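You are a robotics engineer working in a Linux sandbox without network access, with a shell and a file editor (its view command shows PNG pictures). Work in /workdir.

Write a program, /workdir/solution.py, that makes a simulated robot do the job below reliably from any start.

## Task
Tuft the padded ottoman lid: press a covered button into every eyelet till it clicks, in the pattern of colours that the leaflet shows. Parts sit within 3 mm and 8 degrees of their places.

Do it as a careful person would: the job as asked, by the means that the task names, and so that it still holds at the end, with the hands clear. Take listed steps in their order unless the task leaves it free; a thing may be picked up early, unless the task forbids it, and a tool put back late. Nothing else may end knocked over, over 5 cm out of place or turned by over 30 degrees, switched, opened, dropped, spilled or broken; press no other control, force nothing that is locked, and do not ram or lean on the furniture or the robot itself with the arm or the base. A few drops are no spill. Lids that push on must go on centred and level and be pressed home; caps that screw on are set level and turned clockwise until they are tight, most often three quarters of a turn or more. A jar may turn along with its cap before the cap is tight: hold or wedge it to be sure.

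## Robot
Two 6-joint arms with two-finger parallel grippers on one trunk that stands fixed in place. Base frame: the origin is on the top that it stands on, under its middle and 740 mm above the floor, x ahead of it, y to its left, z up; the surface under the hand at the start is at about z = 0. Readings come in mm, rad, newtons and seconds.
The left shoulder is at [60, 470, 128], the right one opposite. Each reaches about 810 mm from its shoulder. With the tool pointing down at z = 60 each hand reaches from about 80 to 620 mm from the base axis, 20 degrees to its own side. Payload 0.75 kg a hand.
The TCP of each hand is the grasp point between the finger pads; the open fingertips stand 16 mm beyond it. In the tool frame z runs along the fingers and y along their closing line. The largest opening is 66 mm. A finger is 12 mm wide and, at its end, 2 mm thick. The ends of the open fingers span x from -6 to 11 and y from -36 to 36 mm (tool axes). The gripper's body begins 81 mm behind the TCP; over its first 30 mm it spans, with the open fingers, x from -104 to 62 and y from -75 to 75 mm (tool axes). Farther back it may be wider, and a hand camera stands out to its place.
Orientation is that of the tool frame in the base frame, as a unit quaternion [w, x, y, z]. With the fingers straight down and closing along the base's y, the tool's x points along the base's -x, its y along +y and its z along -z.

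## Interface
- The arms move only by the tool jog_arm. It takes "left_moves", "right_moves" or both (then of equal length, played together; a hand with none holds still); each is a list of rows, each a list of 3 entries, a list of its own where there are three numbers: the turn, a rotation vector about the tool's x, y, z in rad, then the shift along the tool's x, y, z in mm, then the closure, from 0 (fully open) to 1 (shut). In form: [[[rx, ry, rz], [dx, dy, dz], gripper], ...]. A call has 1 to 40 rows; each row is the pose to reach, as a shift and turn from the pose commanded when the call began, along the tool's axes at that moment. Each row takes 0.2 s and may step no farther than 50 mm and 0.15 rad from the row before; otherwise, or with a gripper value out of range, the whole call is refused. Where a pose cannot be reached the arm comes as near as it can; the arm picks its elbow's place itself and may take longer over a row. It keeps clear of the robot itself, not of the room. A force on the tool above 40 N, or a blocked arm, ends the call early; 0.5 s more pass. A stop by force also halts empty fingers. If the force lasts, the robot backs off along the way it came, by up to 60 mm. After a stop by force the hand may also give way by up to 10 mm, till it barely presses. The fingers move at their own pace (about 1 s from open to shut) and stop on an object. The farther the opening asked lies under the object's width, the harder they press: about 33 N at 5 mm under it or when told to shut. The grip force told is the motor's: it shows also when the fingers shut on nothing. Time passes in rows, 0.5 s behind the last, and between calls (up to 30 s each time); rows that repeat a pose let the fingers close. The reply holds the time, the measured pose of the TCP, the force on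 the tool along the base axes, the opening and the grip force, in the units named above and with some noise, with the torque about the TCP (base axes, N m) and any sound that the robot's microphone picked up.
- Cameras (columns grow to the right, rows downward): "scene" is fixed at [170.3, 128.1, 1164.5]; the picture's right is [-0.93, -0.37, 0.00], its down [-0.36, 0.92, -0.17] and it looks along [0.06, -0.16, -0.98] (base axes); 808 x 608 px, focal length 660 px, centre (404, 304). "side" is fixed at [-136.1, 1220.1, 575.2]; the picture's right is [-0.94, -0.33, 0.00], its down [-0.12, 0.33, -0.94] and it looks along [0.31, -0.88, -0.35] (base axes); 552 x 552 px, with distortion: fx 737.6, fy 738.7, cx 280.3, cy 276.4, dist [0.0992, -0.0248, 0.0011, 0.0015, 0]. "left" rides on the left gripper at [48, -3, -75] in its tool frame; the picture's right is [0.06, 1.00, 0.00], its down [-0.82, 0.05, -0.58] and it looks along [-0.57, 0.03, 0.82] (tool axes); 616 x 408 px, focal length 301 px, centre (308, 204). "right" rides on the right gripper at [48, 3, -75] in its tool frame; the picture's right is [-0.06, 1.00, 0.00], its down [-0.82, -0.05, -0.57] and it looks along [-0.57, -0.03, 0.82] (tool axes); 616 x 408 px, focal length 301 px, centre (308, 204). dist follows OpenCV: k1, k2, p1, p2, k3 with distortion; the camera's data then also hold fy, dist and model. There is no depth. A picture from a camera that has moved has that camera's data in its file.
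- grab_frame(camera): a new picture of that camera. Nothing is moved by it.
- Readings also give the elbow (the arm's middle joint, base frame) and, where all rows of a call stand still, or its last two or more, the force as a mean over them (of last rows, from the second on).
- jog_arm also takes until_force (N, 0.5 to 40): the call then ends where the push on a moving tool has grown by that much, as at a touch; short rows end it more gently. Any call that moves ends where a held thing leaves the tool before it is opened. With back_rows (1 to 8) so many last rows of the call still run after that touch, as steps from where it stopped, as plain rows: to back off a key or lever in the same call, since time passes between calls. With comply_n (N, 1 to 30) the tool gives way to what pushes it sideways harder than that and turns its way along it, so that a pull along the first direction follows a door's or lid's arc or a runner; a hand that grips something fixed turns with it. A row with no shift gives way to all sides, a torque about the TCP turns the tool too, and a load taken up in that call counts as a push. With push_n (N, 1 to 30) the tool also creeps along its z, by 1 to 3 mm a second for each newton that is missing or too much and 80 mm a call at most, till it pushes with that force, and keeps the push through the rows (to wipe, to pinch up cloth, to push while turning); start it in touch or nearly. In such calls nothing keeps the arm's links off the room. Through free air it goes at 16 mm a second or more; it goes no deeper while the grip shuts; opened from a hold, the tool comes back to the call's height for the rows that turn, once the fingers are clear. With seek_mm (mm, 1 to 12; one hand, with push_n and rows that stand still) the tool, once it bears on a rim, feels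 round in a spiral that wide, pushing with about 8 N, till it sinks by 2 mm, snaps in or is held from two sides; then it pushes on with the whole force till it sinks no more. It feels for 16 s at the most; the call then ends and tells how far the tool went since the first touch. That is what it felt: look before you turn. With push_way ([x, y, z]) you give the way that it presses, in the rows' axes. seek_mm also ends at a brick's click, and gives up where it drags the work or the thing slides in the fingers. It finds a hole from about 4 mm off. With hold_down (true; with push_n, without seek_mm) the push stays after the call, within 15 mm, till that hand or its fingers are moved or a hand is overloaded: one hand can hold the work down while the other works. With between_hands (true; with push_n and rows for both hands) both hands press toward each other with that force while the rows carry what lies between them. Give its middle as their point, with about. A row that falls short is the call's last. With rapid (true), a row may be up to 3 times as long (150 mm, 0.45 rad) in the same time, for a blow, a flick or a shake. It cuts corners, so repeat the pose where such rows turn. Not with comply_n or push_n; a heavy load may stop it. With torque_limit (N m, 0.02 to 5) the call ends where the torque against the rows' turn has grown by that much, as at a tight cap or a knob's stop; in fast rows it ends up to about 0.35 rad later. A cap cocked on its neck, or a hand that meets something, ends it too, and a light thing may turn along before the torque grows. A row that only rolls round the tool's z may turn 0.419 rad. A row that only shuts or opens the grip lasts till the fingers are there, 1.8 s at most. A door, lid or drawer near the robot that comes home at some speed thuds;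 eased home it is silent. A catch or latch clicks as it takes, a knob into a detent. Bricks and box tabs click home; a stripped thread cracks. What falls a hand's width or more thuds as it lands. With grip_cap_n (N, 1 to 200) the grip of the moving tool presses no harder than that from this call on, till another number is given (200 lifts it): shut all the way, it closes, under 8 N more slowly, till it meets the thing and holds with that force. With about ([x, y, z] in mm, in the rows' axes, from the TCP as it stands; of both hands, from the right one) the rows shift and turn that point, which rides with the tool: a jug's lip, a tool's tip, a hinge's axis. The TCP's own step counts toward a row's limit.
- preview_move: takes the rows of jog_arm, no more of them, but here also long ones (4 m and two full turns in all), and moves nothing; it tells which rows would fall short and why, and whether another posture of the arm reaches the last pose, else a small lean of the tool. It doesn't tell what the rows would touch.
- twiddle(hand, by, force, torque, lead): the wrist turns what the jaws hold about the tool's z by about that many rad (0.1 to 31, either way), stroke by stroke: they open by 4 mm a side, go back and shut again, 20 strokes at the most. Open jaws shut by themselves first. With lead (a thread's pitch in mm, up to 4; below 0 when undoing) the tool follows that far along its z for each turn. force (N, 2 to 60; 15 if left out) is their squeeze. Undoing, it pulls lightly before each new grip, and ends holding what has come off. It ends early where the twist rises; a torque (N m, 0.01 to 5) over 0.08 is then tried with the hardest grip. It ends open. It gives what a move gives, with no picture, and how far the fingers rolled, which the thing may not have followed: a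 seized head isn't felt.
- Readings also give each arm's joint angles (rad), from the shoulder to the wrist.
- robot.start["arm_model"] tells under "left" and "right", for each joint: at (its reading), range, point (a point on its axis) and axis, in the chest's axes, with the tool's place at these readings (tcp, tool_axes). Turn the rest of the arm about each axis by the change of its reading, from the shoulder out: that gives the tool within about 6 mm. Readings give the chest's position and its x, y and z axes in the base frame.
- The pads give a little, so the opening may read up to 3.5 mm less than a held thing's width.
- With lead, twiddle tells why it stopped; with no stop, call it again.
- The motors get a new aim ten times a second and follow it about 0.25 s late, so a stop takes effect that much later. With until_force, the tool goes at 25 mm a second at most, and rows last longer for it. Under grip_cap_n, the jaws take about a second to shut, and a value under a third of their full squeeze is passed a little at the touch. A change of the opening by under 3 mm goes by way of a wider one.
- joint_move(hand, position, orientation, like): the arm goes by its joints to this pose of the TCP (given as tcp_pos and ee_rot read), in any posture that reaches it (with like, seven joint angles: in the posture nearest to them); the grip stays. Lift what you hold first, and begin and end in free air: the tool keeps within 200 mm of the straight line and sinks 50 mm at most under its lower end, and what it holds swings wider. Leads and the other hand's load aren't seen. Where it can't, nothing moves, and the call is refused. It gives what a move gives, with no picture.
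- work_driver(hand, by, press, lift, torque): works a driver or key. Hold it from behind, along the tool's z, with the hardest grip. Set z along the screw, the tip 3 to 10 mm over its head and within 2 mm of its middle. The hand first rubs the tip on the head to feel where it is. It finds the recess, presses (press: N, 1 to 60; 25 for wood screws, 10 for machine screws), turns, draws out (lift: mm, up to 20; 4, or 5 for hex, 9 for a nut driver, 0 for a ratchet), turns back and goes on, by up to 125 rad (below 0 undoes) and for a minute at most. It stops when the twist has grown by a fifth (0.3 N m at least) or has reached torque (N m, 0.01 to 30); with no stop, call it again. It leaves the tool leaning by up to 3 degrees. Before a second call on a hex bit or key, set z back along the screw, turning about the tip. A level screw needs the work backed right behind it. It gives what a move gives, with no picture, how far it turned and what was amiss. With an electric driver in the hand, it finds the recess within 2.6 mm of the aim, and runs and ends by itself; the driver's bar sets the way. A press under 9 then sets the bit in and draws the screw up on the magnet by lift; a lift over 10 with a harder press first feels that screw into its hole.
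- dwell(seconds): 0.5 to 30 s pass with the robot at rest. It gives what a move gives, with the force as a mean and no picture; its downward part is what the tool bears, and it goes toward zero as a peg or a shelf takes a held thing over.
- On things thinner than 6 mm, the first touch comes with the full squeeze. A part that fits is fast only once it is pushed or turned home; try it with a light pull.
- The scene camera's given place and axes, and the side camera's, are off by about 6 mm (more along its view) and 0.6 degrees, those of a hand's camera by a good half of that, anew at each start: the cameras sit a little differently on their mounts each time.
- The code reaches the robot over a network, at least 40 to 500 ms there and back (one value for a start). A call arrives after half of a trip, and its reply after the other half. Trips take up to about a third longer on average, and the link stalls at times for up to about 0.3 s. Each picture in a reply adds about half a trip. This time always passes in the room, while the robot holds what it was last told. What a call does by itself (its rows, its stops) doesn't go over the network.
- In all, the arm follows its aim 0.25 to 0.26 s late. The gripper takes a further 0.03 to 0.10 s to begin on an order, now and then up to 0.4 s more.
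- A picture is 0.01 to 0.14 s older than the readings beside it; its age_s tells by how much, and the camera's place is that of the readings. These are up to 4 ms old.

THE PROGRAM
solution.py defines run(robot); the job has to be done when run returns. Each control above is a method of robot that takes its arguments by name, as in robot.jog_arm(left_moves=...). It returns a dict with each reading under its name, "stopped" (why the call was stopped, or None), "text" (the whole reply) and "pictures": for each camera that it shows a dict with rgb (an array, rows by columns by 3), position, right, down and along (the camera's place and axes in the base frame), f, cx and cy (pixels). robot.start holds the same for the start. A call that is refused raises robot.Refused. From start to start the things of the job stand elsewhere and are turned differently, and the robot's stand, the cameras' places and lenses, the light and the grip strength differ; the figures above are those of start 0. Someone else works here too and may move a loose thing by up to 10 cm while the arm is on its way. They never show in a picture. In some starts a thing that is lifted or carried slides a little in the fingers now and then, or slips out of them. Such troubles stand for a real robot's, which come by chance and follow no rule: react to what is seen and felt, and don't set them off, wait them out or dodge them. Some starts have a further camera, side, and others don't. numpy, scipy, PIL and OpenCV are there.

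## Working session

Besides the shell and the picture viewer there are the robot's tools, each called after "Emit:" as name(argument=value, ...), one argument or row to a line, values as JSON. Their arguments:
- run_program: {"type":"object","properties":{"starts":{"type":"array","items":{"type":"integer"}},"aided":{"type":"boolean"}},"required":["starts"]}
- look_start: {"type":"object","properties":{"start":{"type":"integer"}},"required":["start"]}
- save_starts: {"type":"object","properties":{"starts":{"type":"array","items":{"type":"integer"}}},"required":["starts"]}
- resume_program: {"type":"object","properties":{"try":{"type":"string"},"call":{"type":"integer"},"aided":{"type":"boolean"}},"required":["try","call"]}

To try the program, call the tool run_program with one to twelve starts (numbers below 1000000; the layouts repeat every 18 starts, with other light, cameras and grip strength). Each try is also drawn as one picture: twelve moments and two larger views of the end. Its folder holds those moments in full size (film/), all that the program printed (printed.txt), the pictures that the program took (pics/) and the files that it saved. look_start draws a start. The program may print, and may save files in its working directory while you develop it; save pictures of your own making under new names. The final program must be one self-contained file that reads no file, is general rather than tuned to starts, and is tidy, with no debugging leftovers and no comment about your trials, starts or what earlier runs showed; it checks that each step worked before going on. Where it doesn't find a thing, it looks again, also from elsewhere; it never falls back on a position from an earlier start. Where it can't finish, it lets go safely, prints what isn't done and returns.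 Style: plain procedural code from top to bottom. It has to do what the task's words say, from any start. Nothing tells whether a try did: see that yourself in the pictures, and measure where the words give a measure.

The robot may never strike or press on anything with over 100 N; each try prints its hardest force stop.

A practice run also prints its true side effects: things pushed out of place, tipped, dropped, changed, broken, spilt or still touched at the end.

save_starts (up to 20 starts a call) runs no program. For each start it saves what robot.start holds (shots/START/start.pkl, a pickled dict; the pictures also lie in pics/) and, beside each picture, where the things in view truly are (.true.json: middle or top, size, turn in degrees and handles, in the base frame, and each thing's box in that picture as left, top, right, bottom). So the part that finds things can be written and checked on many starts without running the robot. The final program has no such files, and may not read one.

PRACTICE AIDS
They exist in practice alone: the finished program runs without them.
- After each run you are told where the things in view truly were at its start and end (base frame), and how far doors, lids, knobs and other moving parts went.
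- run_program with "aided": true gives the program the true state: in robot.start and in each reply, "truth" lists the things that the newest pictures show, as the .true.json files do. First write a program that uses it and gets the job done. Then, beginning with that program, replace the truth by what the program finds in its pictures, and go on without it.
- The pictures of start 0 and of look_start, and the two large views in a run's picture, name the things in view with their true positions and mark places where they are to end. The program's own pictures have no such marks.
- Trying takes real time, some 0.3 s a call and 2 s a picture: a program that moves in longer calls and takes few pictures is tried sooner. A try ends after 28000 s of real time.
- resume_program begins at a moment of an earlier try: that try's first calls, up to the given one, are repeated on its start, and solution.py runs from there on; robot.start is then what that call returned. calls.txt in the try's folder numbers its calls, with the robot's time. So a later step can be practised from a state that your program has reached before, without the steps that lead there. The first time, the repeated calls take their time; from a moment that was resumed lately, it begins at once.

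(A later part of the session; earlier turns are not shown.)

```bash
cd /workdir && wc -l dev/*.py && cat build.sh && ls runs | tail -20 && cat dev/p1_base.py
```

```text
   11 dev/c0.py
   38 dev/c1.py
   47 dev/calib.py
   29 dev/e1.py
  138 dev/explib.py
   83 dev/harness.py
  534 dev/p1_base.py
  277 dev/p2_scene.py
  127 dev/p3_calib.py
   51 dev/p4_leaflet.py
  177 dev/p5_button.py
  120 dev/p6_plan.py
  329 dev/p7_job.py
   57 dev/pnp.py
   37 dev/tools.py
   22 dev/view.py
 2077 total
#!/bin/bash
cd /workdir
if [ "$1" = final ]; then cat dev/p[1-7]_*.py | grep -v '^ *debug(' > solution.py; else cat dev/p[1-7]_*.py dev/harness.py > solution.py; fi
python3 -m pyflakes solution.py 2>/dev/null; python3 -c "import ast;ast.parse(open('solution.py').read())"; wc -l solution.py
008_start12
008_start13
008_start14
008_start15
008_start16
008_start17
008_start9
009_start0
010_start3
011_start1
011_start13
012_start1
013_start0
013_start1
013_start10
013_start12
013_start13
013_start16
013_start2
013_start5
"""Tufts the ottoman lid: a covered button goes into every eyelet, as the leaflet shows.

Lengths are in mm and angles in rad. A button's pose is the middle of its head's rim and
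its axis, which points from the head to the tip of the stem.
"""
import itertools
from types import SimpleNamespace

import cv2
import numpy as np
from scipy.ndimage import map_coordinates
from scipy.optimize import least_squares, linear_sum_assignment, minimize
from scipy.spatial.transform import Rotation

DEG = np.pi / 180
UP = np.array([0.0, 0.0, 1.0])

# The robot.
SHOULDER = np.array([60.0, 470.0, 128.0])
UPPER_ARM, FOREARM, WRIST_TO_TCP, ARM_KINK = 305.9, 300.0, 199.75, 0.1958
JOINT_MIN = np.array([-2.9, -1.7, 0.55, -2.0, 0.35, -2.95])
JOINT_MAX = np.array([2.9, 1.18, 2.98, 2.0, 2.14, 2.95])
BACK_OFF = np.array([0.006, 0.012, 0.012, 0.01, 0.012, 0.01])
FULL_GAP = 66.0
FINGER_CORNERS = np.array([(8.3, side * FULL_GAP / 2, 15.0) for side in (-1, 1)])
CAMERA_PLACE = {"left": [48.0, -3.0, -75.0], "right": [48.0, 3.0, -75.0]}
CAMERA_TURN = {"left": [-28.08, -26.45, 83.6], "right": [-26.85, -28.5, 90.22]}
# Upright cylinders (x, y, radius, top) round the trunk and the feet of the arms.
ROBOT_POSTS = [(0, 0, 58, 62), (-5, 0, 40, 2000)] + [
    (60, y, radius, top) for y in (-470, 470) for radius, top in ((105, 15), (72, 205))]
# The robot keeps points (x, y, z) of the hand, on both sides, some way (radius) from an upright
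# line (top) in the arm's foot.
FOOT_GUARD = np.array([(x, side * y, z, radius, top) for side in (-1, 1)
                       for x, y, z, radius, top in ((0, 31, -24, 146, 47), (-9, 23, -92, 213, -25))])
WALL_X = 688.0

# The parts.
LID_SIZE, BOARD_SIZE, PADDING_SIZE = (234.0, 424.0, 50.0), (234.0, 424.0, 20.0), (212.0, 402.0, 50.0)
EYELET_Z, EYELET_RADIUS = 40.0, 9.0
EYELETS = np.array([(x, y, EYELET_Z) for x in (-60, 0, 60)
                    for y in ((-120, -40, 40, 120) if x else (-160, -80, 0, 80, 160))])
CLOTH = np.array([(x, y, LID_SIZE[2]) for x in (-60, 0, 60)
                  for y in ((-160, -80, 0, 80, 160) if x else (-120, -40, 40, 120))])
BLOCK_SIZE = (215.0, 100.0, 22.0)
LEAFLET_WIDTH, LEAFLET_DEPTH, LEAFLET_HEIGHT, LEAFLET_LEAN = 420.0, 193.0, 265.0, 28 * DEG
HEAD_RADIUS, STEM_RADIUS, UNDERSIDE, STEM_TIP = 13.0, 3.0, 5.7, 21.7
PROUD = 2.0  # how high a button stands over its eyelet before the click


# ---------------------------------------------------------------- geometry

def length(v):
    return np.linalg.norm(v, axis=-1)


def unit(v):
    return v / np.maximum(length(v), 1e-9)[..., None]


def angle(a, b):
    return np.arccos(np.clip(np.sum(unit(a) * unit(b), -1), -1, 1))


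def turn(vector):
    return Rotation.from_rotvec(vector).as_matrix()


def rot_y(a):
    c, s, o = np.cos(a), np.sin(a), np.zeros(np.shape(a))
    return np.stack([c, o, s, o, o + 1, o, -s, o, c], -1).reshape(o.shape + (3, 3))


def rot_z(a):
    c, s, o = np.cos(a), np.sin(a), np.zeros(np.shape(a))
    return np.stack([c, -s, o, s, c, o, o, o, o + 1], -1).reshape(o.shape + (3, 3))


def grid(*values):
    """Every combination of the values, as one flat array for each."""
    return [g.ravel() for g in np.meshgrid(*values, indexing="ij")]


def frame(axis):
    """Axes whose third is the given one and whose second is level."""
    level = unit(np.cross(UP, axis) + [0, 1e-6, 0])
    return np.stack([np.cross(level, axis), level, axis], -1)


def tilted(tilt, yaw):
    """The direction that lies by `tilt` from straight down toward the yaw."""
    return np.stack([np.sin(tilt) * np.cos(yaw), np.sin(tilt) * np.sin(yaw), -np.cos(tilt) + 0 * yaw], -1)


def tool_axes(heading, lean):
    """The tool pointing down, then leaning so that the fingers point toward the heading."""
    return rot_z(heading) @ rot_y(np.pi - lean)


def placed(points, pose):
    """Points of a thing that stands on the table at pose (x, y, yaw)."""
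    return points @ rot_z(pose[2]).T + [pose[0], pose[1], 0.0]


def seen_from(points, pose):
    return (points - np.array([pose[0], pose[1], 0.0])) @ rot_z(pose[2])


# ---------------------------------------------------------------- the arms' kinematics

def new_arm(name):
    sign = -1.0 if name == "left" else 1.0
    return SimpleNamespace(
        name=name, sign=sign, shoulder=SHOULDER * [1, -sign, 1], q=None, aim=None, parked=False,
        trim=np.zeros(6), gap=FULL_GAP, asked_gap=FULL_GAP, held=None, errors=np.zeros(21),
        tint=np.zeros(3), eye_axes=turn(np.array(CAMERA_TURN[name]) * DEG))


def forward(arm, q):
    """TCP, tool axes and elbow as the motors would tell them at joint angles q."""
    swing = rot_z(arm.sign * q[..., 0])
    elbow = arm.shoulder + UPPER_ARM * (swing @ rot_y(q[..., 1] + ARM_KINK))[..., 2]
    fore = swing @ rot_y(q[..., 1] + q[..., 2])
    axes = fore @ rot_z(arm.sign * q[..., 3]) @ rot_y(q[..., 4]) @ rot_z(arm.sign * q[..., 5])
    return elbow + FOREARM * fore[..., 2] + WRIST_TO_TCP * axes[..., 2], axes, elbow


def inverse(arm, tcp, axes):
    """Joint angles for a pose, elbow up; the arm lies straight where it is out of reach."""
    wrist = tcp - WRIST_TO_TCP * axes[..., 2] - arm.shoulder
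    swing = np.arctan2(wrist[..., 1], wrist[..., 0])
    bend = np.arccos(np.clip((length(wrist) ** 2 - UPPER_ARM ** 2 - FOREARM ** 2)
                             / (2 * UPPER_ARM * FOREARM), -1, 1))
    upper = (np.arctan2(length(wrist[..., :2]), wrist[..., 2])
             - np.arctan2(FOREARM * np.sin(bend), UPPER_ARM + FOREARM * np.cos(bend)))
    rest = np.swapaxes(rot_z(swing) @ rot_y(upper + bend), -1, -2) @ axes
    return np.stack([arm.sign * swing, upper - ARM_KINK, bend + ARM_KINK,
                     arm.sign * np.arctan2(rest[..., 1, 2], rest[..., 0, 2]),
                     np.arccos(np.clip(rest[..., 2, 2], -1, 1)),
                     arm.sign * np.arctan2(rest[..., 2, 1], -rest[..., 2, 0])], -1)


def weight_lever(q):
    """How the hand's height changes with each joint, which is the load of its weight."""
    pitch = q[..., 1] + q[..., 2]
    cp, sp, c3, s3, c4, s4 = (f(a) for a in (pitch, q[..., 3], q[..., 4])
                              for f in (np.cos, np.sin))
    elbow = -FOREARM * sp - 70 * (sp * c4 + cp * c3 * s4)
    shoulder = elbow - UPPER_ARM * np.sin(q[..., 1] + ARM_KINK)
    return np.stack([0 * cp, shoulder, elbow, 70 * sp * s3 * s4,
                     -70 * (cp * s4 + sp * c3 * c4), 0 * cp], -1) / 400


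def joint_errors(errors, q):
    """The errors of an arm are 6 joint offsets, 6 sags, foot shift, camera turn and shift."""
    return errors[:6] + errors[6:12] * weight_lever(q)


def true_pose(arm, q, errors=None):
    """TCP, tool axes and elbow where they truly are when the motors tell q."""
    errors = arm.errors if errors is None else errors
    tcp, axes, elbow = forward(arm, q + joint_errors(errors, q))
    return tcp + errors[12:15], axes, elbow + errors[12:15]


def joints_for(arm, tcp, axes):
    """What the motors must tell for the tool truly to be at a pose."""
    q = inverse(arm, tcp - arm.errors[12:15], axes)
    return q - joint_errors(arm.errors, q - joint_errors(arm.errors, q))


def strain(q):
    """A cost that rises near the joints' limits and is infinite beyond them."""
    spare = np.minimum(q - JOINT_MIN, JOINT_MAX - q)
    cost = np.sum(np.clip(1 - spare / 0.3, 0, 1) ** 2, -1) + 0.3 * q[..., 3] ** 2
    return np.where(spare.min(-1) < 0, np.inf, cost + 0.05 * q[..., 5] ** 2)


def bearing(arm, point):
    return np.arctan2(point[1] - arm.shoulder[1], point[0] - arm.shoulder[0])


# ---------------------------------------------------------------- keeping clear

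def hand_spheres(gap):
    """The gripper as spheres (x, y, z, radius) in the tool frame, margins included."""
    spheres = []
    for z in (16, 9, 2, -6, -16, -28, -40, -55, -70):
        back = np.interp(z, (-70, -40, 6, 16), (-20, -24, -8, -6))
        front = np.interp(z, (-70, -40, 6, 16), (20, 30, 11, 6))
        thick = np.interp(z, (-70, -50, -30, -5, 16), (29, 29, 24, 12, 2))
        margin = np.interp(z, (-40, 16), (5, 0))
        outline = ((back, 0), (front, 0), (back, thick), (front, thick), (0, thick))
        spheres += [(x, side * (gap / 2 + y), z, margin) for side in (-1, 1) for x, y in outline]
    spheres += [(x * (1.6 if abs(y) < 30 else 1), y, z, 7)
                for x in (-22, 22) for y in range(-78, 79, 26) for z in (-72, -102)]
    spheres += [(53, 0, -83, 19), (-65, 0, -100, 25)]
    spheres += [(x, y, z, 7) for x, z in ((-100, -95), (-108, -138)) for y in (-22, 0, 22)]
    return np.array(spheres + [(0, 0, z, 42) for z in (-120, -160, -200)], float)


def wedge(pose, faces):
    """A convex solid from its faces (normal, a point on it), standing at the pose."""
    normals = np.array([normal for normal, _ in faces], float) @ rot_z(pose[2]).T
    return normals, np.sum(normals * placed(np.array([p for _, p in faces], float), pose), 1)


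def box(pose, size):
    sides = np.array([(1, 0, 0), (-1, 0, 0), (0, 1, 0), (0, -1, 0), (0, 0, 1)])
    return wedge(pose, [(n, n * size * [0.5, 0.5, 1]) for n in sides])


def obstacles(job, but=None):
    """The solids and upright cylinders that stand on the table, without the button `but`."""
    solids = [wedge((WALL_X, 0, 0), [((-1, 0, 0), (0, 0, 0))])]
    if job.lid is None:
        return solids, ROBOT_POSTS
    half = LEAFLET_WIDTH / 2
    solids += [box(job.lid, BOARD_SIZE), box(job.lid, PADDING_SIZE)]
    solids += [box(pose, BLOCK_SIZE) for pose in job.blocks]
    solids += [box(pose, size) for pose, size in job.clutter]
    solids.append(wedge(job.leaflet, [
        ((-np.cos(LEAFLET_LEAN), 0, np.sin(LEAFLET_LEAN)), (-4, 0, 0)),
        ((0, 1, 0), (0, half + 3, 0)), ((0, -1, 0), (0, -half - 3, 0)),
        ((1, 0, 0), (LEAFLET_DEPTH, 0, 0)), (UP, (0, 0, LEAFLET_HEIGHT + 5))]))
    posts = ROBOT_POSTS + [(*b.centre[:2], HEAD_RADIUS + 2, b.centre[2] + 10)
                           for b in job.loose if b is not but]
    posts += [(*p[:2], HEAD_RADIUS, EYELET_Z + 14) for p in placed(EYELETS, job.lid)[job.seated]]
    return solids, posts


def room_at(points, things):
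    """How far points are from the nearest obstacle; the table itself is not counted."""
    solids, posts = things
    x, y, z = np.moveaxis(points, -1, 0)
    room = np.full(x.shape, np.inf)
    for normals, offsets in solids:
        beyond = np.tensordot(normals, points, (1, -1)).T - offsets
        room = np.minimum(room, beyond.T.max(0))
    for px, py, radius, top in posts:
        room = np.minimum(room, np.maximum(np.hypot(x - px, y - py) - radius, z - top))
    return room


def arm_spheres(arm, q, gap, load=None):
    """Middles and radii of the spheres that cover hand, forearm and load."""
    spheres = hand_spheres(gap)
    if load is not None:
        spheres = np.vstack([spheres, (*load.centre, HEAD_RADIUS + 1),
                             (*(load.centre + STEM_TIP * load.axis), STEM_RADIUS)])
    tcp, axes, elbow = true_pose(arm, q)
    wrist = tcp - WRIST_TO_TCP * axes[..., 2]
    forearm = np.stack([wrist + part * (elbow - wrist) for part in (0.2, 0.4, 0.6, 0.8)], -2)
    hand = tcp[..., None, :] + spheres[:, :3] @ np.swapaxes(axes, -1, -2)
    return np.concatenate([hand, forearm], -2), np.r_[spheres[:, 3], [45] * 4]


def room_at_foot(arm, q):
    tcp, axes, _ = forward(arm, q)
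    points = tcp[..., None, :] + FOOT_GUARD[:, :3] @ np.swapaxes(axes, -1, -2)
    over = np.maximum(points[..., 2] - FOOT_GUARD[:, 4], 0)
    return (np.hypot(length(points[..., :2] - arm.shoulder[:2]), over) - FOOT_GUARD[:, 3]).min(-1)


def clearance(arm, q, things, gap, load=None):
    """For each posture, the least room that hand, forearm and load have round them."""
    points, radii = arm_spheres(arm, q, gap, load)
    room = (np.minimum(room_at(points, things), points[..., 2]) - radii).min(-1)
    return np.minimum(room, room_at_foot(arm, q))


def pose_cost(arm, q, things, gap, least, ample, load=None):
    """Strain and tightness of postures; infinite with less room than `least`."""
    cost = strain(q)
    fit = np.isfinite(cost)
    if fit.any():
        room = clearance(arm, q[fit], things, gap, load)
        tight = np.clip((ample - room) / (ample - least), 0, 1)
        cost[fit] += np.where(room < least, np.inf, 3 * tight ** 2)
    return cost


# ---------------------------------------------------------------- moving

def read_pose(reply, arm):
    w, x, y, z = reply[arm.name + "_ee_rot"]
    return np.array(reply[arm.name + "_tcp_pos"], float), Rotation.from_quat([x, y, z, w]).as_matrix()


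def take_readings(job, reply):
    for arm in job.arms:
        arm.q = inverse(arm, *read_pose(reply, arm))
        arm.gap = reply[arm.name + "_finger_gap"]
    job.clicked |= "snap" in reply["text"]


def rows_for(arm, path):
    """jog_arm's rows for a path of joint angles, from the pose last commanded."""
    tcp, axes, _ = forward(arm, np.array(path))
    turns = Rotation.from_matrix(arm.aim[1].T @ axes).as_rotvec()
    shifts = (tcp - arm.aim[0]) @ arm.aim[1]
    closure = float(np.clip(1 - arm.asked_gap / FULL_GAP, 0, 1))
    return [[t.tolist(), s.tolist(), closure] for t, s in zip(turns, shifts)]


def guess_aim(arm):
    """After a stop the pose last commanded is not known, so it is judged from the readings."""
    arm.trim = np.zeros(6)
    arm.aim = forward(arm, command(arm, arm.q, 0.0))[:2]


def play(job, arm, path, **guard):
    """Sends a path in as few calls as can be; tells whether it ran to its end."""
    while True:
        rows = rows_for(arm, path[:40])
        rows = list(itertools.takewhile(lambda row: length(row[0]) < 2.0, rows))
        reply = job.robot.jog_arm(**{arm.name + "_moves": rows}, **guard)
        take_readings(job, reply)
        arm.aim, path = forward(arm, path[len(rows) - 1])[:2], path[len(rows):]
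        arm.parked = False
        if reply["stopped"] or "out of reach" in reply["text"]:
            guess_aim(arm)
            return False
        if not path:
            return True


def leg(arm, start, end, pace):
    """Joint angles from after `start` up to `end`, the TCP going `pace` mm a row at most."""
    tcp, axes, _ = forward(arm, np.linspace(start, end, 9))
    turns = Rotation.from_matrix(np.swapaxes(axes[:-1], 1, 2) @ axes[1:]).magnitude()
    rows = max(8 * length(np.diff(tcp, axis=0)).max() / pace, 8 * turns.max() / 0.115,
               np.abs(end - start).max() / 0.13, 1)
    return list(np.linspace(start, end, int(np.ceil(rows)) + 1)[1:])


def command(arm, q, travel):
    """What to command for the soft joints to come to rest at q when they go this way."""
    lever = weight_lever(q)
    friction = np.array([0.002, 0.012 * abs(lever[1]), 0.006, 0.003, 0.004, 0.003])
    sag = [0, 0.0145, 0.012, 0, 0.005, 0] * lever
    return q + sag + friction * np.clip(travel / 0.004, -1, 1) + arm.trim


def move(job, arm, stops, pace=44.0, sense=None, **guard):
    """Takes the arm through the postures `stops`, first taking up the slack of each leg."""
    path = [inverse(arm, *arm.aim)]
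    for last, q in zip([arm.q] + stops, stops):
        travel = q - last if sense is None else sense
        path += leg(arm, path[-1], command(arm, last, travel), 40.0)
        path += leg(arm, path[-1], command(arm, q, travel), pace)
    return play(job, arm, path[1:], **guard)


def line_up(job, arm, start, goal, within):
    """Stops at `start` so that going on will miss `goal` by no more than so many mm.

    Friction holds a joint short of its command, so each one backs off and comes up in the
    sense in which it is to go on. Gives these senses, or None if the arm was stopped.
    """
    sense = np.where(goal >= start, 1.0, -1.0)
    for _ in range(2):
        back = command(arm, start - sense * BACK_OFF, -sense)
        path = leg(arm, inverse(arm, *arm.aim), back, 10.0)
        if not play(job, arm, path + list(np.linspace(back, command(arm, start, sense), 4))):
            return None
        arm.trim = np.clip(arm.trim + start - arm.q, -0.025, 0.025)
        stuck = np.where((goal - arm.q) * sense < 0, arm.q, goal)
        debug(start=start, goal=goal, q=arm.q, sense=sense, trim=arm.trim, arm=arm.name)
        if length(forward(arm, stuck)[0] - forward(arm, goal)[0]) < within:
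            break
    return sense


def shifted(arm, q, shift):
    tcp, axes, _ = true_pose(arm, q)
    return joints_for(arm, tcp + shift, axes)


def descend(job, arm, q, pace, force, sense=None):
    """Goes down to a posture until something pushes back; gives the height that is left."""
    for _ in range(2):
        top = true_pose(arm, arm.q)[0][2]
        arrived = move(job, arm, [q], pace, sense, until_force=force)
        height = true_pose(arm, arm.q)[0][2]
        if arrived or top - height > 3:
            break
    return height - true_pose(arm, q)[0][2]


def rise(job, arm, height, way=UP):
    return move(job, arm, [shifted(arm, arm.q, height * way)], 12.0)


def set_gap(job, arm, gap):
    arm.asked_gap = gap
    return play(job, arm, [inverse(arm, *arm.aim)])


def ways_out(arm, q):
    """The posture itself, and postures above it and drawn back toward the shoulder."""
    tcp, axes, _ = true_pose(arm, q)
    rise, back = grid((0, 45, 100, 190), (0, 70, 160))
    inward = unit((arm.shoulder - tcp) * [1, 1, 0])
    out = joints_for(arm, tcp + np.outer(rise, UP) + np.outer(back, inward), axes[None].repeat(12, 0))
    return [q] + list(out[1:][np.isfinite(strain(out[1:]))])


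def route(job, arm, goal):
    """The shortest list of postures that takes the arm to the goal clear of everything."""
    things, gap = obstacles(job), max(arm.gap, arm.asked_gap)
    ends = np.array([arm.q, goal])
    end_room = clearance(arm, ends, things, gap, arm.held)
    options = [[arm.q, a, b, goal] for a in ways_out(arm, arm.q) for b in ways_out(arm, goal)]
    options.sort(key=lambda stops: length(np.diff(true_pose(arm, np.array(stops))[0], axis=0)).sum())
    best, best_spare = None, -np.inf
    for stops in options:
        path = np.array([q for a, b in zip(stops, stops[1:]) for q in leg(arm, a, b, 22)])
        along = np.cumsum(length(np.diff(true_pose(arm, np.vstack([arm.q, path]))[0], axis=0)))
        wanted = np.minimum(end_room[0] + 0.2 * along, end_room[1] + 0.2 * (along[-1] - along))
        spare = (clearance(arm, path, things, gap, arm.held) - np.minimum(wanted - 5, 30)).min()
        if spare > best_spare:
            best, best_spare = stops, spare
        if spare >= 0:
            break
    return [b for a, b in zip(best, best[1:]) if a is not b] if best_spare > -12 else None


def follow_route(job, arm, goal):
    for _ in range(2):
        stops, arm.trim = route(job, arm, goal), np.zeros(6)
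        if stops is None or not move(job, arm, stops):
            return False
        if length(forward(arm, arm.q)[0] - forward(arm, goal)[0]) < 12:
            arm.trim = np.clip(0.8 * (goal - arm.q), -0.012, 0.012)
            return True
        guess_aim(arm)
    return False


def park(job, arm):
    """Takes the arm out to its own side, high up, where it hides nothing.

    The last bit goes by the joints, after which the pose last commanded is known exactly.
    """
    tcp = arm.shoulder + [110, -arm.sign * 225, 205]
    axes = tool_axes(bearing(arm, tcp), 0.0)
    if not arm.parked and any(follow_route(job, arm, inverse(arm, tcp, axes)) for _ in range(2)):
        x, y, z, w = Rotation.from_matrix(axes).as_quat().tolist()
        take_readings(job, job.robot.joint_move(hand=arm.name, position=tcp.tolist(),
                                                orientation=[w, x, y, z]))
        arm.aim, arm.parked = (tcp, axes), True
    return arm.parked


def travel(job, arm, goal, gap=None):
    """Takes the arm to a posture, with the other arm out of the way; tells whether it got there."""
    arm.asked_gap = arm.asked_gap if gap is None else gap
    return all(park(job, other) for other in job.arms if other is not arm) and follow_route(job, arm, goal)


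# ---------------------------------------------------------------- cameras

def mount(arm, errors):
    """The hand camera's place and axes in the tool frame."""
    return CAMERA_PLACE[arm.name] + errors[18:21], turn(errors[15:18]) @ arm.eye_axes


def hand_camera(arm, view, errors=None):
    """The view with the place and axes that the camera truly had."""
    errors = arm.errors if errors is None else errors
    tcp, axes, _ = true_pose(arm, view.q, errors)
    eye, eye_axes = mount(arm, errors)
    return SimpleNamespace(**{**vars(view), "place": tcp + axes @ eye, "axes": axes @ eye_axes})


def take_picture(job, name):
    reply = job.robot.grab_frame(camera=name)
    job.clicked |= "snap" in reply["text"]
    picture = reply["pictures"][name]
    left, _, right = np.linalg.svd(np.array([picture[k] for k in ("right", "down", "along")]).T)
    return SimpleNamespace(rgb=np.asarray(picture["rgb"], np.float32), f=picture["f"],
                           middle=np.array([picture["cx"], picture["cy"]]),
                           place=np.array(picture["position"], float), axes=left @ right)


def hand_picture(job, arm):
    view = take_picture(job, arm.name)
    view.q, view.tint = arm.q, arm.tint
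    return hand_camera(arm, view)


def project(view, points):
    local = (points - view.place) @ view.axes
    return local[..., :2] / np.maximum(local[..., 2:], 1.0) * view.f + view.middle


def rays(view, pixels):
    flat = (pixels - view.middle) / view.f
    return unit(np.concatenate([flat, np.ones_like(flat[..., :1])], -1) @ view.axes.T)


def at_height(view, pixels, z):
    ray = rays(view, pixels)
    return view.place + ray * (z - view.place[2]) / np.minimum(ray[..., 2:], -1e-3)


def resected(view, points, pixels, shifts, turns):
    """The view, moved by about `shifts` mm and `turns` rad to show the points at these pixels."""
    def moved(x):
        return SimpleNamespace(f=view.f, middle=view.middle, place=view.place + x[:3] * shifts,
                               axes=turn(x[3:] * turns) @ view.axes)

    return moved(least_squares(lambda x: np.r_[(project(moved(x), points) - pixels).ravel() / 0.3, x],
                               np.zeros(6), loss="soft_l1").x)


def viewpoints(job, arm, target, distance, above=20 * DEG):
    """Postures that show the target from a distance, that far above the picture's middle."""
    heading, lean = grid(np.arange(-165, 166, 15) * DEG, np.arange(-30, 56, 5) * DEG)
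    axes = tool_axes(heading + bearing(arm, target), lean)
    eye, eye_axes = mount(arm, arm.errors)
    sight = eye_axes @ [0, -np.sin(above), np.cos(above)]
    q = joints_for(arm, target - axes @ (eye + distance * sight), axes)
    cost = pose_cost(arm, q, obstacles(job), FULL_GAP, 22, 45)
    return SimpleNamespace(q=q, cost=cost, heading=heading, lean=lean, sight=axes @ sight)


def view_from(job, arm, options, dislike):
    """Goes to the best of the viewpoints and takes a picture; None if there is none."""
    cost = options.cost + dislike
    best = np.argmin(cost)
    if not np.isfinite(cost[best]) or not travel(job, arm, options.q[best], FULL_GAP):
        return None
    return hand_picture(job, arm)
```

```bash
cd /workdir && cat dev/p6_plan.py dev/p7_job.py
```

```text
# ---------------------------------------------------------------- planning

# A hold is a button's pose in the tool frame. Its slant is the angle from the fingers to the
# stem, toward the camera: the tool leans by as much over the eyelet, and from about 15 degrees
# on the camera sees the stem's tip.
SLANTS = np.arange(-172.5, 180.1, 7.5) * DEG
ROLLS = rot_z(np.arange(0, 360, 15) * DEG)
# Grips: how far along the fingers the head lies, their opening, and a handicap.
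GRIPS = [(12.0, 46.0, 0.0), (12.0, 35.0, 1.0), (14.5, 46.0, 1.5), (14.5, 35.0, 2.5)]
APPROACH, HOVER, INSERTED = 40.0, 17.0, 9.0
DETOUR = 14.0


def slanted_hold(slant, depth):
    return SimpleNamespace(centre=np.array([1.0, 0.0, depth]), axis=tilted(np.pi - slant, 0.0))


def postures(arm, hold, centre, axis):
    """For every roll about its axis, the joint angles that bring a held button to a pose."""
    axes = frame(axis) @ ROLLS @ np.swapaxes(frame(hold.axis), -1, -2)[..., None, :, :]
    return joints_for(arm, centre - axes @ hold.centre, axes)


def working_cost(arm, q, things, gap, least, ample):
    """The cost of postures that must be come down to, with the fingers closing about level."""
    axes = true_pose(arm, q)[1]
    lean, skew = angle(axes[..., 2], -UP), np.abs(axes[..., 2, 1])
    cost = (lean / (45 * DEG)) ** 4 + (skew / 0.3) ** 2 + 0.3 * strain(shifted(arm, q, APPROACH * UP))
    fit = (lean < 58 * DEG) & (skew < 0.52) & np.isfinite(cost)
    cost[~fit] = np.inf
    cost[fit] += pose_cost(arm, q[fit], things, gap, least, ample)
    return cost


def over_eyelet(job, arm, hold, eyelet):
    """Postures that bring the stem's tip to the mouth of an eyelet, and their cost."""
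    q = postures(arm, hold, placed(EYELETS[eyelet], job.lid) + STEM_TIP * UP, -UP)
    return q, working_cost(arm, q, obstacles(job), 40.0, -2.0, 6.0)


def eyelet_costs(job, arm, eyelet):
    """For each slant of the hold, what it costs this arm to fill the eyelet."""
    cost = np.interp(SLANTS / DEG, (-16, 8, 15, 22, 30, 46), (7, 5, 2, 0, 0, 1), np.inf, np.inf)
    fit = np.isfinite(cost)
    cost[fit] += over_eyelet(job, arm, slanted_hold(SLANTS[fit], GRIPS[0][0]), eyelet)[1].min(1)
    return cost


def plan_goal(job, button):
    """The free eyelets of the button's colour, with what taking each costs the other buttons."""
    eyelets = free_eyelets(job, button.colour)
    costs = np.array([[eyelet_costs(job, arm, k) for k in eyelets] for arm in job.arms])
    others = np.zeros((0, len(eyelets)))
    for other in job.loose:
        if other.colour == button.colour and other is not button:
            far = np.array([length(other.centre - arm.shoulder) / 600 for arm in job.arms])
            others = np.vstack([others, np.minimum((costs.min(2) + far[:, None] ** 16).min(0), DETOUR)])
    rests = [np.delete(others, k, 1) for k in range(len(eyelets))]
    extra = np.array([rest[linear_sum_assignment(rest)].sum() for rest in rests])
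    extra = 0.7 * (extra - extra.min())
    direct = {arm.name: (cost + extra[:, None]).min(0) for arm, cost in zip(job.arms, costs)}
    return SimpleNamespace(eyelets=eyelets, extra=extra, direct=direct)


def plan_grasp(job, button, goal, arms, grips=GRIPS, least=1.0):
    """The best grasp of a button, counting what is left to do after it; None if there is none."""
    things, plans = obstacles(job, button), []
    for arm, (depth, gap, handicap) in itertools.product(arms, grips):
        q = postures(arm, slanted_hold(SLANTS, depth), button.centre, button.axis)
        onward = np.minimum(goal.direct[arm.name], DETOUR + np.abs(SLANTS - 20 * DEG) / (12 * DEG))
        cost = working_cost(arm, q, things, gap, least, 7.0) + onward[:, None] + handicap
        for name, place, tried in job.tried_grasps:
            if name == arm.name and times_near([place], button):
                cost += 3.0 * (length(q - tried) < 0.4)
        k, roll = np.unravel_index(cost.argmin(), cost.shape)
        plans.append(SimpleNamespace(cost=cost[k, roll], arm=arm, q=q[k, roll], gap=gap,
                                     hold=slanted_hold(SLANTS[k], depth),
                                     direct=goal.direct[arm.name][k] == onward[k]))
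    best = min(plans, key=lambda plan: plan.cost)
    return best if np.isfinite(best.cost) else None


def free_spots(job, arms):
    """A few places on the open table that these arms reach well."""
    x, y = grid(np.arange(90, 600, 12), np.arange(-420, 421, 12))
    points = np.c_[x, y, np.full(x.shape, 10.0)]
    room = room_at(points, obstacles(job))
    cost = np.where(room < 35, np.inf, np.clip((90 - room) / 30, 0, 2) ** 2)
    for arm in arms:
        cost += (np.maximum(np.abs(length(points - arm.shoulder) - 410) - 70, 0) / 60) ** 2
    spots = []
    while len(spots) < 6 and np.isfinite(cost.min()):
        spots.append((points[cost.argmin()] * [1, 1, 0], cost.min()))
        cost[length(points - spots[-1][0]) < 60] = np.inf
    return spots


def plan_lay_down(job, arm, goal):
    """The posture at which to let the held button go so that the next grasp is the best."""
    taker = min(job.arms, key=lambda a: goal.direct[a.name].min() + 4.0 * (a is not arm))
    things, best, best_cost = obstacles(job), None, np.inf
    for rest, tilts, at_least in ((PROPPED, (56, 68), 0), (ON_RIM, (86, 102), DETOUR),
                                  (ON_DOME, (155, 175), DETOUR + 6)):
        for (spot, spot_cost), yaw in itertools.product(free_spots(job, (arm, taker)),
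                                                        np.arange(0, 360, 22.5) * DEG):
            axes = tilted(np.array(tilts) * DEG, yaw)
            q = np.vstack([postures(arm, arm.held, spot + resting_height(a) * UP, a) for a in axes])
            cost = working_cost(arm, q, things, 44.0, 0.0, 3.0) + 0.5 * spot_cost
            cost += np.repeat(np.abs(np.array(tilts) - rest / DEG) / 10, len(ROLLS))
            if cost.min() + at_least >= best_cost:
                continue
            axis = tilted(rest, yaw)
            lying = SimpleNamespace(centre=spot + resting_height(axis) * UP, axis=axis)
            onward = plan_grasp(job, lying, goal, [taker], GRIPS[:1])
            if onward and cost.min() + onward.cost < best_cost:
                best, best_cost = q[cost.argmin()], cost.min() + onward.cost
                debug(lying=lying, cost=best_cost, onward=onward)
    return best


# ---------------------------------------------------------------- handling a button

def in_world(arm, hold):
    tcp, axes, _ = true_pose(arm, arm.q)
    return tcp + axes @ hold.centre, axes @ hold.axis


def still_held(arm):
    """Whether something keeps the shut fingers apart; if not, the button is written off."""
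    if arm.gap < 2.5:
        arm.held = None
    return arm.held is not None


def inspect(job, arm, button):
    """Looks at a button from above to learn its pose; tells whether it is there."""
    tries = times_near(job.empty_places + job.hard_places, button)
    aslant = tilted(25 * DEG, bearing(arm, button.centre) + 0.9 * tries)
    for distance, sight in ((175, -UP), (200, aslant))[::-1 if tries % 2 else 1]:
        options = viewpoints(job, arm, button.centre, distance)
        view = view_from(job, arm, options, angle(options.sight, sight) / (8 * DEG)
                         + np.abs(options.heading) / (60 * DEG))
        found = view and fit_button(view, button.colour, lying_poses(job.scene[0], button.centre), 14, 6.0)
        if found:
            button.centre, button.axis = found.centre, found.axis
            if abs(found.centre[2] - resting_height(found.axis)) < 5 and angle(found.axis, -UP) > 30 * DEG:
                button.centre[2] = resting_height(found.axis)
            return True
    return False


def pick(job, button, grasp):
    """Takes the button by its head and lifts it; tells whether it is in the hand."""
    arm, q = grasp.arm, grasp.q
    closing = true_pose(arm, q)[1][:, 1]
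    way = unit(UP - closing * closing[2])
    if not travel(job, arm, shifted(arm, q, APPROACH * way), grasp.gap):
        return False
    found = fit_button(hand_picture(job, arm), button.colour, [(button.centre, button.axis, 0)], 9, 3.0)
    if found is None:
        return False
    q = shifted(arm, q, found.centre - button.centre)
    sense = line_up(job, arm, shifted(arm, q, 20 * way), q, 1.0)
    if sense is not None and descend(job, arm, q, 4.0, 12, sense) < 3.5:
        set_gap(job, arm, 0.0)
        if 19 < arm.gap < 29:
            arm.held = SimpleNamespace(colour=button.colour, **vars(grasp.hold))
            job.loose = [b for b in job.loose if b is not button]
        else:
            set_gap(job, arm, grasp.gap)
    rise(job, arm, APPROACH, way)
    if still_held(arm):
        measure_hold(arm, hand_picture(job, arm))
    return still_held(arm)


def measure_hold(arm, view):
    """Updates the hold from a picture of the hand; tells whether the button was found in it."""
    tcp, axes, _ = true_pose(arm, view.q)
    slant = np.arctan2(arm.held.axis[0], arm.held.axis[2])
    poses = [(tcp + axes @ arm.held.centre, axes @ slanted_hold(slant + change, 0).axis,
              0.5 * min(abs(change), 0.6)) for change in np.arange(-60, 61, 5) * DEG]
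    found = fit_button(view, arm.held.colour, poses, 8, 1.5)
    if found:
        arm.held.centre, arm.held.axis = (found.centre - tcp) @ axes, found.axis @ axes
    return found is not None


def upright_at(arm, tip):
    """The posture nearest to the present one that stands the held button with its tip there."""
    axes = true_pose(arm, arm.q)[1]
    axes = Rotation.align_vectors(-UP, axes @ arm.held.axis)[0].as_matrix() @ axes
    return joints_for(arm, tip + STEM_TIP * UP - axes @ arm.held.centre, axes)


def find_mouth(job, view, eyelet):
    """Where the hand's picture shows a free eyelet, judged by all the rings in it; or None."""
    which, pixels, _ = match_rings(view, find_rings(view), job.lid, 12)
    debug(which=which, pixels=pixels, eyelet=eyelet)
    if eyelet not in which:
        return None
    eyelets = placed(EYELETS, job.lid)
    true = resected(view, eyelets[which], pixels, (5, 5, 2), 0.005)
    return view.place + rays(view, pixels[which == eyelet][0]) * length(eyelets[eyelet] - true.place)


def lookout(arm, q, mouth):
    """A posture above `q` from which the camera sees the eyelet clear of the held button."""
    tcp, axes, _ = true_pose(arm, shifted(arm, q, HOVER * UP))
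    eye = tcp + axes @ mount(arm, arm.errors)[0]
    ahead = unit((mouth - eye) * [1, 1, 0])
    points = surface(tcp + axes @ arm.held.centre, axes @ arm.held.axis, np.vstack([HEAD, STEM]))
    shadow = eye + (points - eye) * (mouth - eye)[2] / (points - eye)[:, 2:]
    return shifted(arm, q, HOVER * UP + max(EYELET_RADIUS + 8 - ((shadow - mouth) @ ahead).min(), 0) * ahead)


def hover(job, arm, goal):
    """Carries the button to above the best eyelet; gives (eyelet, its mouth) or None."""
    dislike = np.outer(goal.extra, np.ones(len(ROLLS)))
    for attempt in range(5):
        options = [over_eyelet(job, arm, arm.held, k) for k in goal.eyelets]
        costs = dislike + [cost + 0.3 * length(q - arm.q) for q, cost in options]
        k, roll = np.unravel_index(costs.argmin(), costs.shape)
        if not np.isfinite(costs[k, roll]):
            return None
        eyelet = goal.eyelets[k]
        arrived = travel(job, arm, lookout(arm, options[k][0][roll], placed(EYELETS[eyelet], job.lid)))
        if not still_held(arm):
            return None
        view = hand_picture(job, arm)
        if arrived and measure_hold(arm, view):
            if angle(in_world(arm, arm.held)[1], -UP) > 10 * DEG:
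                continue
            mouth = find_mouth(job, view, eyelet)
            if mouth is not None:
                return eyelet, mouth
        dislike[k] += 3.0 * (ROLLS[:, 0] @ ROLLS[roll, 0] > 0.9)
        if attempt == 2:
            look_round(job)
    return None


def insert(job, arm, goal):
    """Sets the held button's stem into an eyelet and lets go; gives (eyelet, mouth) or None.

    A touch drives the soft hand away from its camera, so the stem is aimed a little short.
    """
    for short in (0.3, 1.8, -1.0, 3.0):
        target = hover(job, arm, goal)
        if target is None:
            return None
        tcp, axes, _ = true_pose(arm, arm.q)
        ahead = unit((target[1] - tcp - axes @ CAMERA_PLACE[arm.name]) * [1, 1, 0])
        q = upright_at(arm, target[1] - short * ahead)
        sense = line_up(job, arm, shifted(arm, q, 6 * UP), q, 0.5)
        if sense is None:
            return None
        left = descend(job, arm, shifted(arm, q, -INSERTED * UP), 2.5, 12, sense)
        if 3.5 < left < 6.5:
            left = descend(job, arm, shifted(arm, q, -(INSERTED + 6) * UP), 2.5, 12, sense) - 6
        if still_held(arm) and left < 3.5:
            let_go(job, arm, 28.0)
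            return target
        rise(job, arm, HOVER + INSERTED - left)
        if not still_held(arm):
            return None
    return None


def let_go(job, arm, height):
    set_gap(job, arm, 40.0)
    arm.held = None
    rise(job, arm, height)


def press(job, arm, mouth, colour):
    """Presses the button that stands in an eyelet with the shut fingers; tells whether it clicked."""
    centre = mouth + (UNDERSIDE + PROUD) * UP
    found = fit_button(hand_picture(job, arm), colour, [(centre, -UP, 0)], 7, 3.0)
    if found is None or length((found.centre - mouth)[:2]) > 7:
        return job.clicked
    set_gap(job, arm, 0.0)
    axes = true_pose(arm, arm.q)[1]
    lowest = np.array([2 - 6 * np.clip(axes[2, 0] / 0.1, -1, 1), 0.0, 15.5])
    q = joints_for(arm, centre - HEAD[-1, 0] * UP - axes @ lowest, axes)
    sense = line_up(job, arm, shifted(arm, q, 9 * UP), q, 2.0)
    for depth, force in ((9, 16), (15, 20), (21, 20)):
        if not job.clicked and sense is not None:
            descend(job, arm, shifted(arm, q, -depth * UP), 2.5, force, sense)
    rise(job, arm, APPROACH)
    return job.clicked


def press_again(job, button, eyelet):
    """Goes to a button that already stands in its eyelet and presses it."""
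    options = [(arm, *over_eyelet(job, arm, slanted_hold(20 * DEG, 12.0), eyelet)) for arm in job.arms]
    arm, q, cost = min(options, key=lambda option: option[2].min())
    if not np.isfinite(cost.min()) or not travel(job, arm, shifted(arm, q[cost.argmin()], 20 * UP), 40.0):
        return False
    return press(job, arm, placed(EYELETS[eyelet], job.lid), button.colour)


def lay_down(job, arm, goal, came_from):
    """Lays the held button on the table, the better to be taken again."""
    for q in (plan_lay_down(job, arm, goal), came_from):
        if q is not None and still_held(arm) and travel(job, arm, shifted(arm, q, 30 * UP)):
            break
    if still_held(arm):
        measure_hold(arm, hand_picture(job, arm))
        centre, axis = in_world(arm, arm.held)
        descend(job, arm, shifted(arm, arm.q, (resting_height(axis) - centre[2] - 5) * UP), 3.0, 12)
    let_go(job, arm, APPROACH)


def work_on(job, button):
    """One turn with a button: it is pressed into an eyelet, or laid down for a better grasp."""
    job.clicked, goal = False, plan_goal(job, button)
    grasp = plan_grasp(job, button, goal, job.arms, GRIPS[:2])
    arm = grasp.arm if grasp else min(job.arms, key=lambda a: length(button.centre - a.shoulder))
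    if not inspect(job, arm, button):
        job.empty_places.append(button.centre)
        return
    job.hard_places.append(button.centre)
    for eyelet in goal.eyelets:
        if length((button.centre - placed(EYELETS[eyelet], job.lid))[:2]) < 7 and button.axis[2] < -0.95:
            job.loose = [b for b in job.loose if b is not button]
            job.seated[eyelet] = press_again(job, button, eyelet)
            return
    grasp = next(filter(None, (plan_grasp(job, button, goal, job.arms, GRIPS, least)
                               for least in (1.0, -3.0, -8.0))), None)
    debug(button=vars(button).copy(), grasp=grasp, goal=goal)
    if grasp is None:
        return
    job.tried_grasps.append((grasp.arm.name, button.centre, grasp.q))
    if not pick(job, button, grasp):
        return
    target = insert(job, grasp.arm, goal) if grasp.direct else None
    if target:
        job.seated[target[0]] = press(job, grasp.arm, target[1], button.colour)
    elif grasp.arm.held:
        lay_down(job, grasp.arm, goal, grasp.q)


# ---------------------------------------------------------------- the job

# Places on an arm's own side of the table that its camera looks at for a missing button.
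SEARCH_PLACES = [(360, 110), (170, 90), (170, 300), (360, 340), (540, 290), (270, 520), (470, 500)]


def look_round(job):
    """Parks both hands and surveys the table, more than once if need be."""
    for _ in range(3):
        for arm in job.arms:
            park(job, arm)
        view = survey(job)
        if view:
            return view
    return None


def next_button(job, colour):
    """The button of this colour with the fewest setbacks and neighbours, or None."""
    def rank(button):
        crowding = sum(length(button.centre - other.centre) < 45 for other in job.loose)
        return times_near(job.hard_places, button) // 2, crowding, -button.score

    return min((b for b in job.loose if b.colour == colour), key=rank, default=None)


def search(job, colour):
    """Looks over the table with the hands for a button that the scene camera misses."""
    for arm, (x, y) in itertools.product(job.arms, SEARCH_PLACES):
        place = np.array([x, -arm.sign * y, MAP_Z])
        options = viewpoints(job, arm, place, 290, 12 * DEG)
        view = view_from(job, arm, options, angle(options.sight, -UP) / (10 * DEG))
        if view is None:
            continue
        logs, covered = top_map(view)
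        marks = {colour: colour_marks(logs - view.tint)[colour]}
        near = covered & (length(map_points(MAP_Z) - place) < 170)
        for button in likeliest(job, find_buttons(job, view, marks, near))[:1]:
            if button.score > 0.35:
                job.loose.append(button)
                return button
    return None


def tuft(job, colour):
    """Fills the free eyelets of one colour, as far as a fair number of turns allows."""
    for _ in range(3 * len(free_eyelets(job, colour)) + 3):
        if not free_eyelets(job, colour) or look_round(job) is None:
            return
        button = next_button(job, colour) or search(job, colour)
        if button is None:
            return
        work_on(job, button)


def colours_on_lid(job, view):
    """The colour of the button that the scene picture shows on each eyelet, or None."""
    logs = np.log(blur(view.rgb, 1.2) + 4)
    cloth = np.median(colours_at(logs, project(view, placed(CLOTH, job.lid))), 0)
    heads = placed(EYELETS, job.lid)[:, None] + np.c_[8.5 * WAYS, np.full(len(WAYS), 11.0)]
    return [colour_of(colour) if colour[1] > 0.15 or length(colour - colour[1]) > 0.28 else None
            for colour in np.median(colours_at(logs, project(view, heads)), 1) - cloth]


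def do_job(job):
    """Gives what is not done, or None."""
    view = look_round(job)
    if view is None:
        return "the lid and its leaflet were not found"
    seen_lid = job.lid
    if not calibrate(job):
        return "the hands' cameras did not find the eyelets"
    true_scene_camera(job, view, seen_lid)
    look_round(job)
    job.pattern = read_pattern(job)
    if job.pattern is None:
        return "the leaflet could not be read"
    debug(job=job)

    # The leaflet goes colour by colour, from the fewest buttons to the most.
    for colour in 2 * sorted(sorted(set(job.pattern)), key=job.pattern.count):
        tuft(job, colour)

    view = look_round(job)
    if view is None:
        return "the lid could not be checked"
    amiss = [f"{wanted} at eyelet {k + 1}" for k, (wanted, seen) in
             enumerate(zip(job.pattern, colours_on_lid(job, view))) if seen != wanted or not job.seated[k]]
    return "no button is pressed home for " + ", ".join(amiss) if amiss else None


def run(robot):
    job = SimpleNamespace(
        robot=robot, arms=[new_arm("left"), new_arm("right")], scene=None, lid=None, pattern=None,
        loose=[], seated=np.zeros(len(EYELETS), bool), clicked=False,
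        empty_places=[], hard_places=[], tried_grasps=[])
    take_readings(job, robot.start)
    for arm in job.arms:
        guess_aim(arm)
    try:
        trouble = do_job(job)
    except robot.Refused as refusal:
        trouble = f"a move was refused ({refusal})"
    print(f"Not done: {trouble}." if trouble else "Done: every button has clicked into its eyelet.")
```

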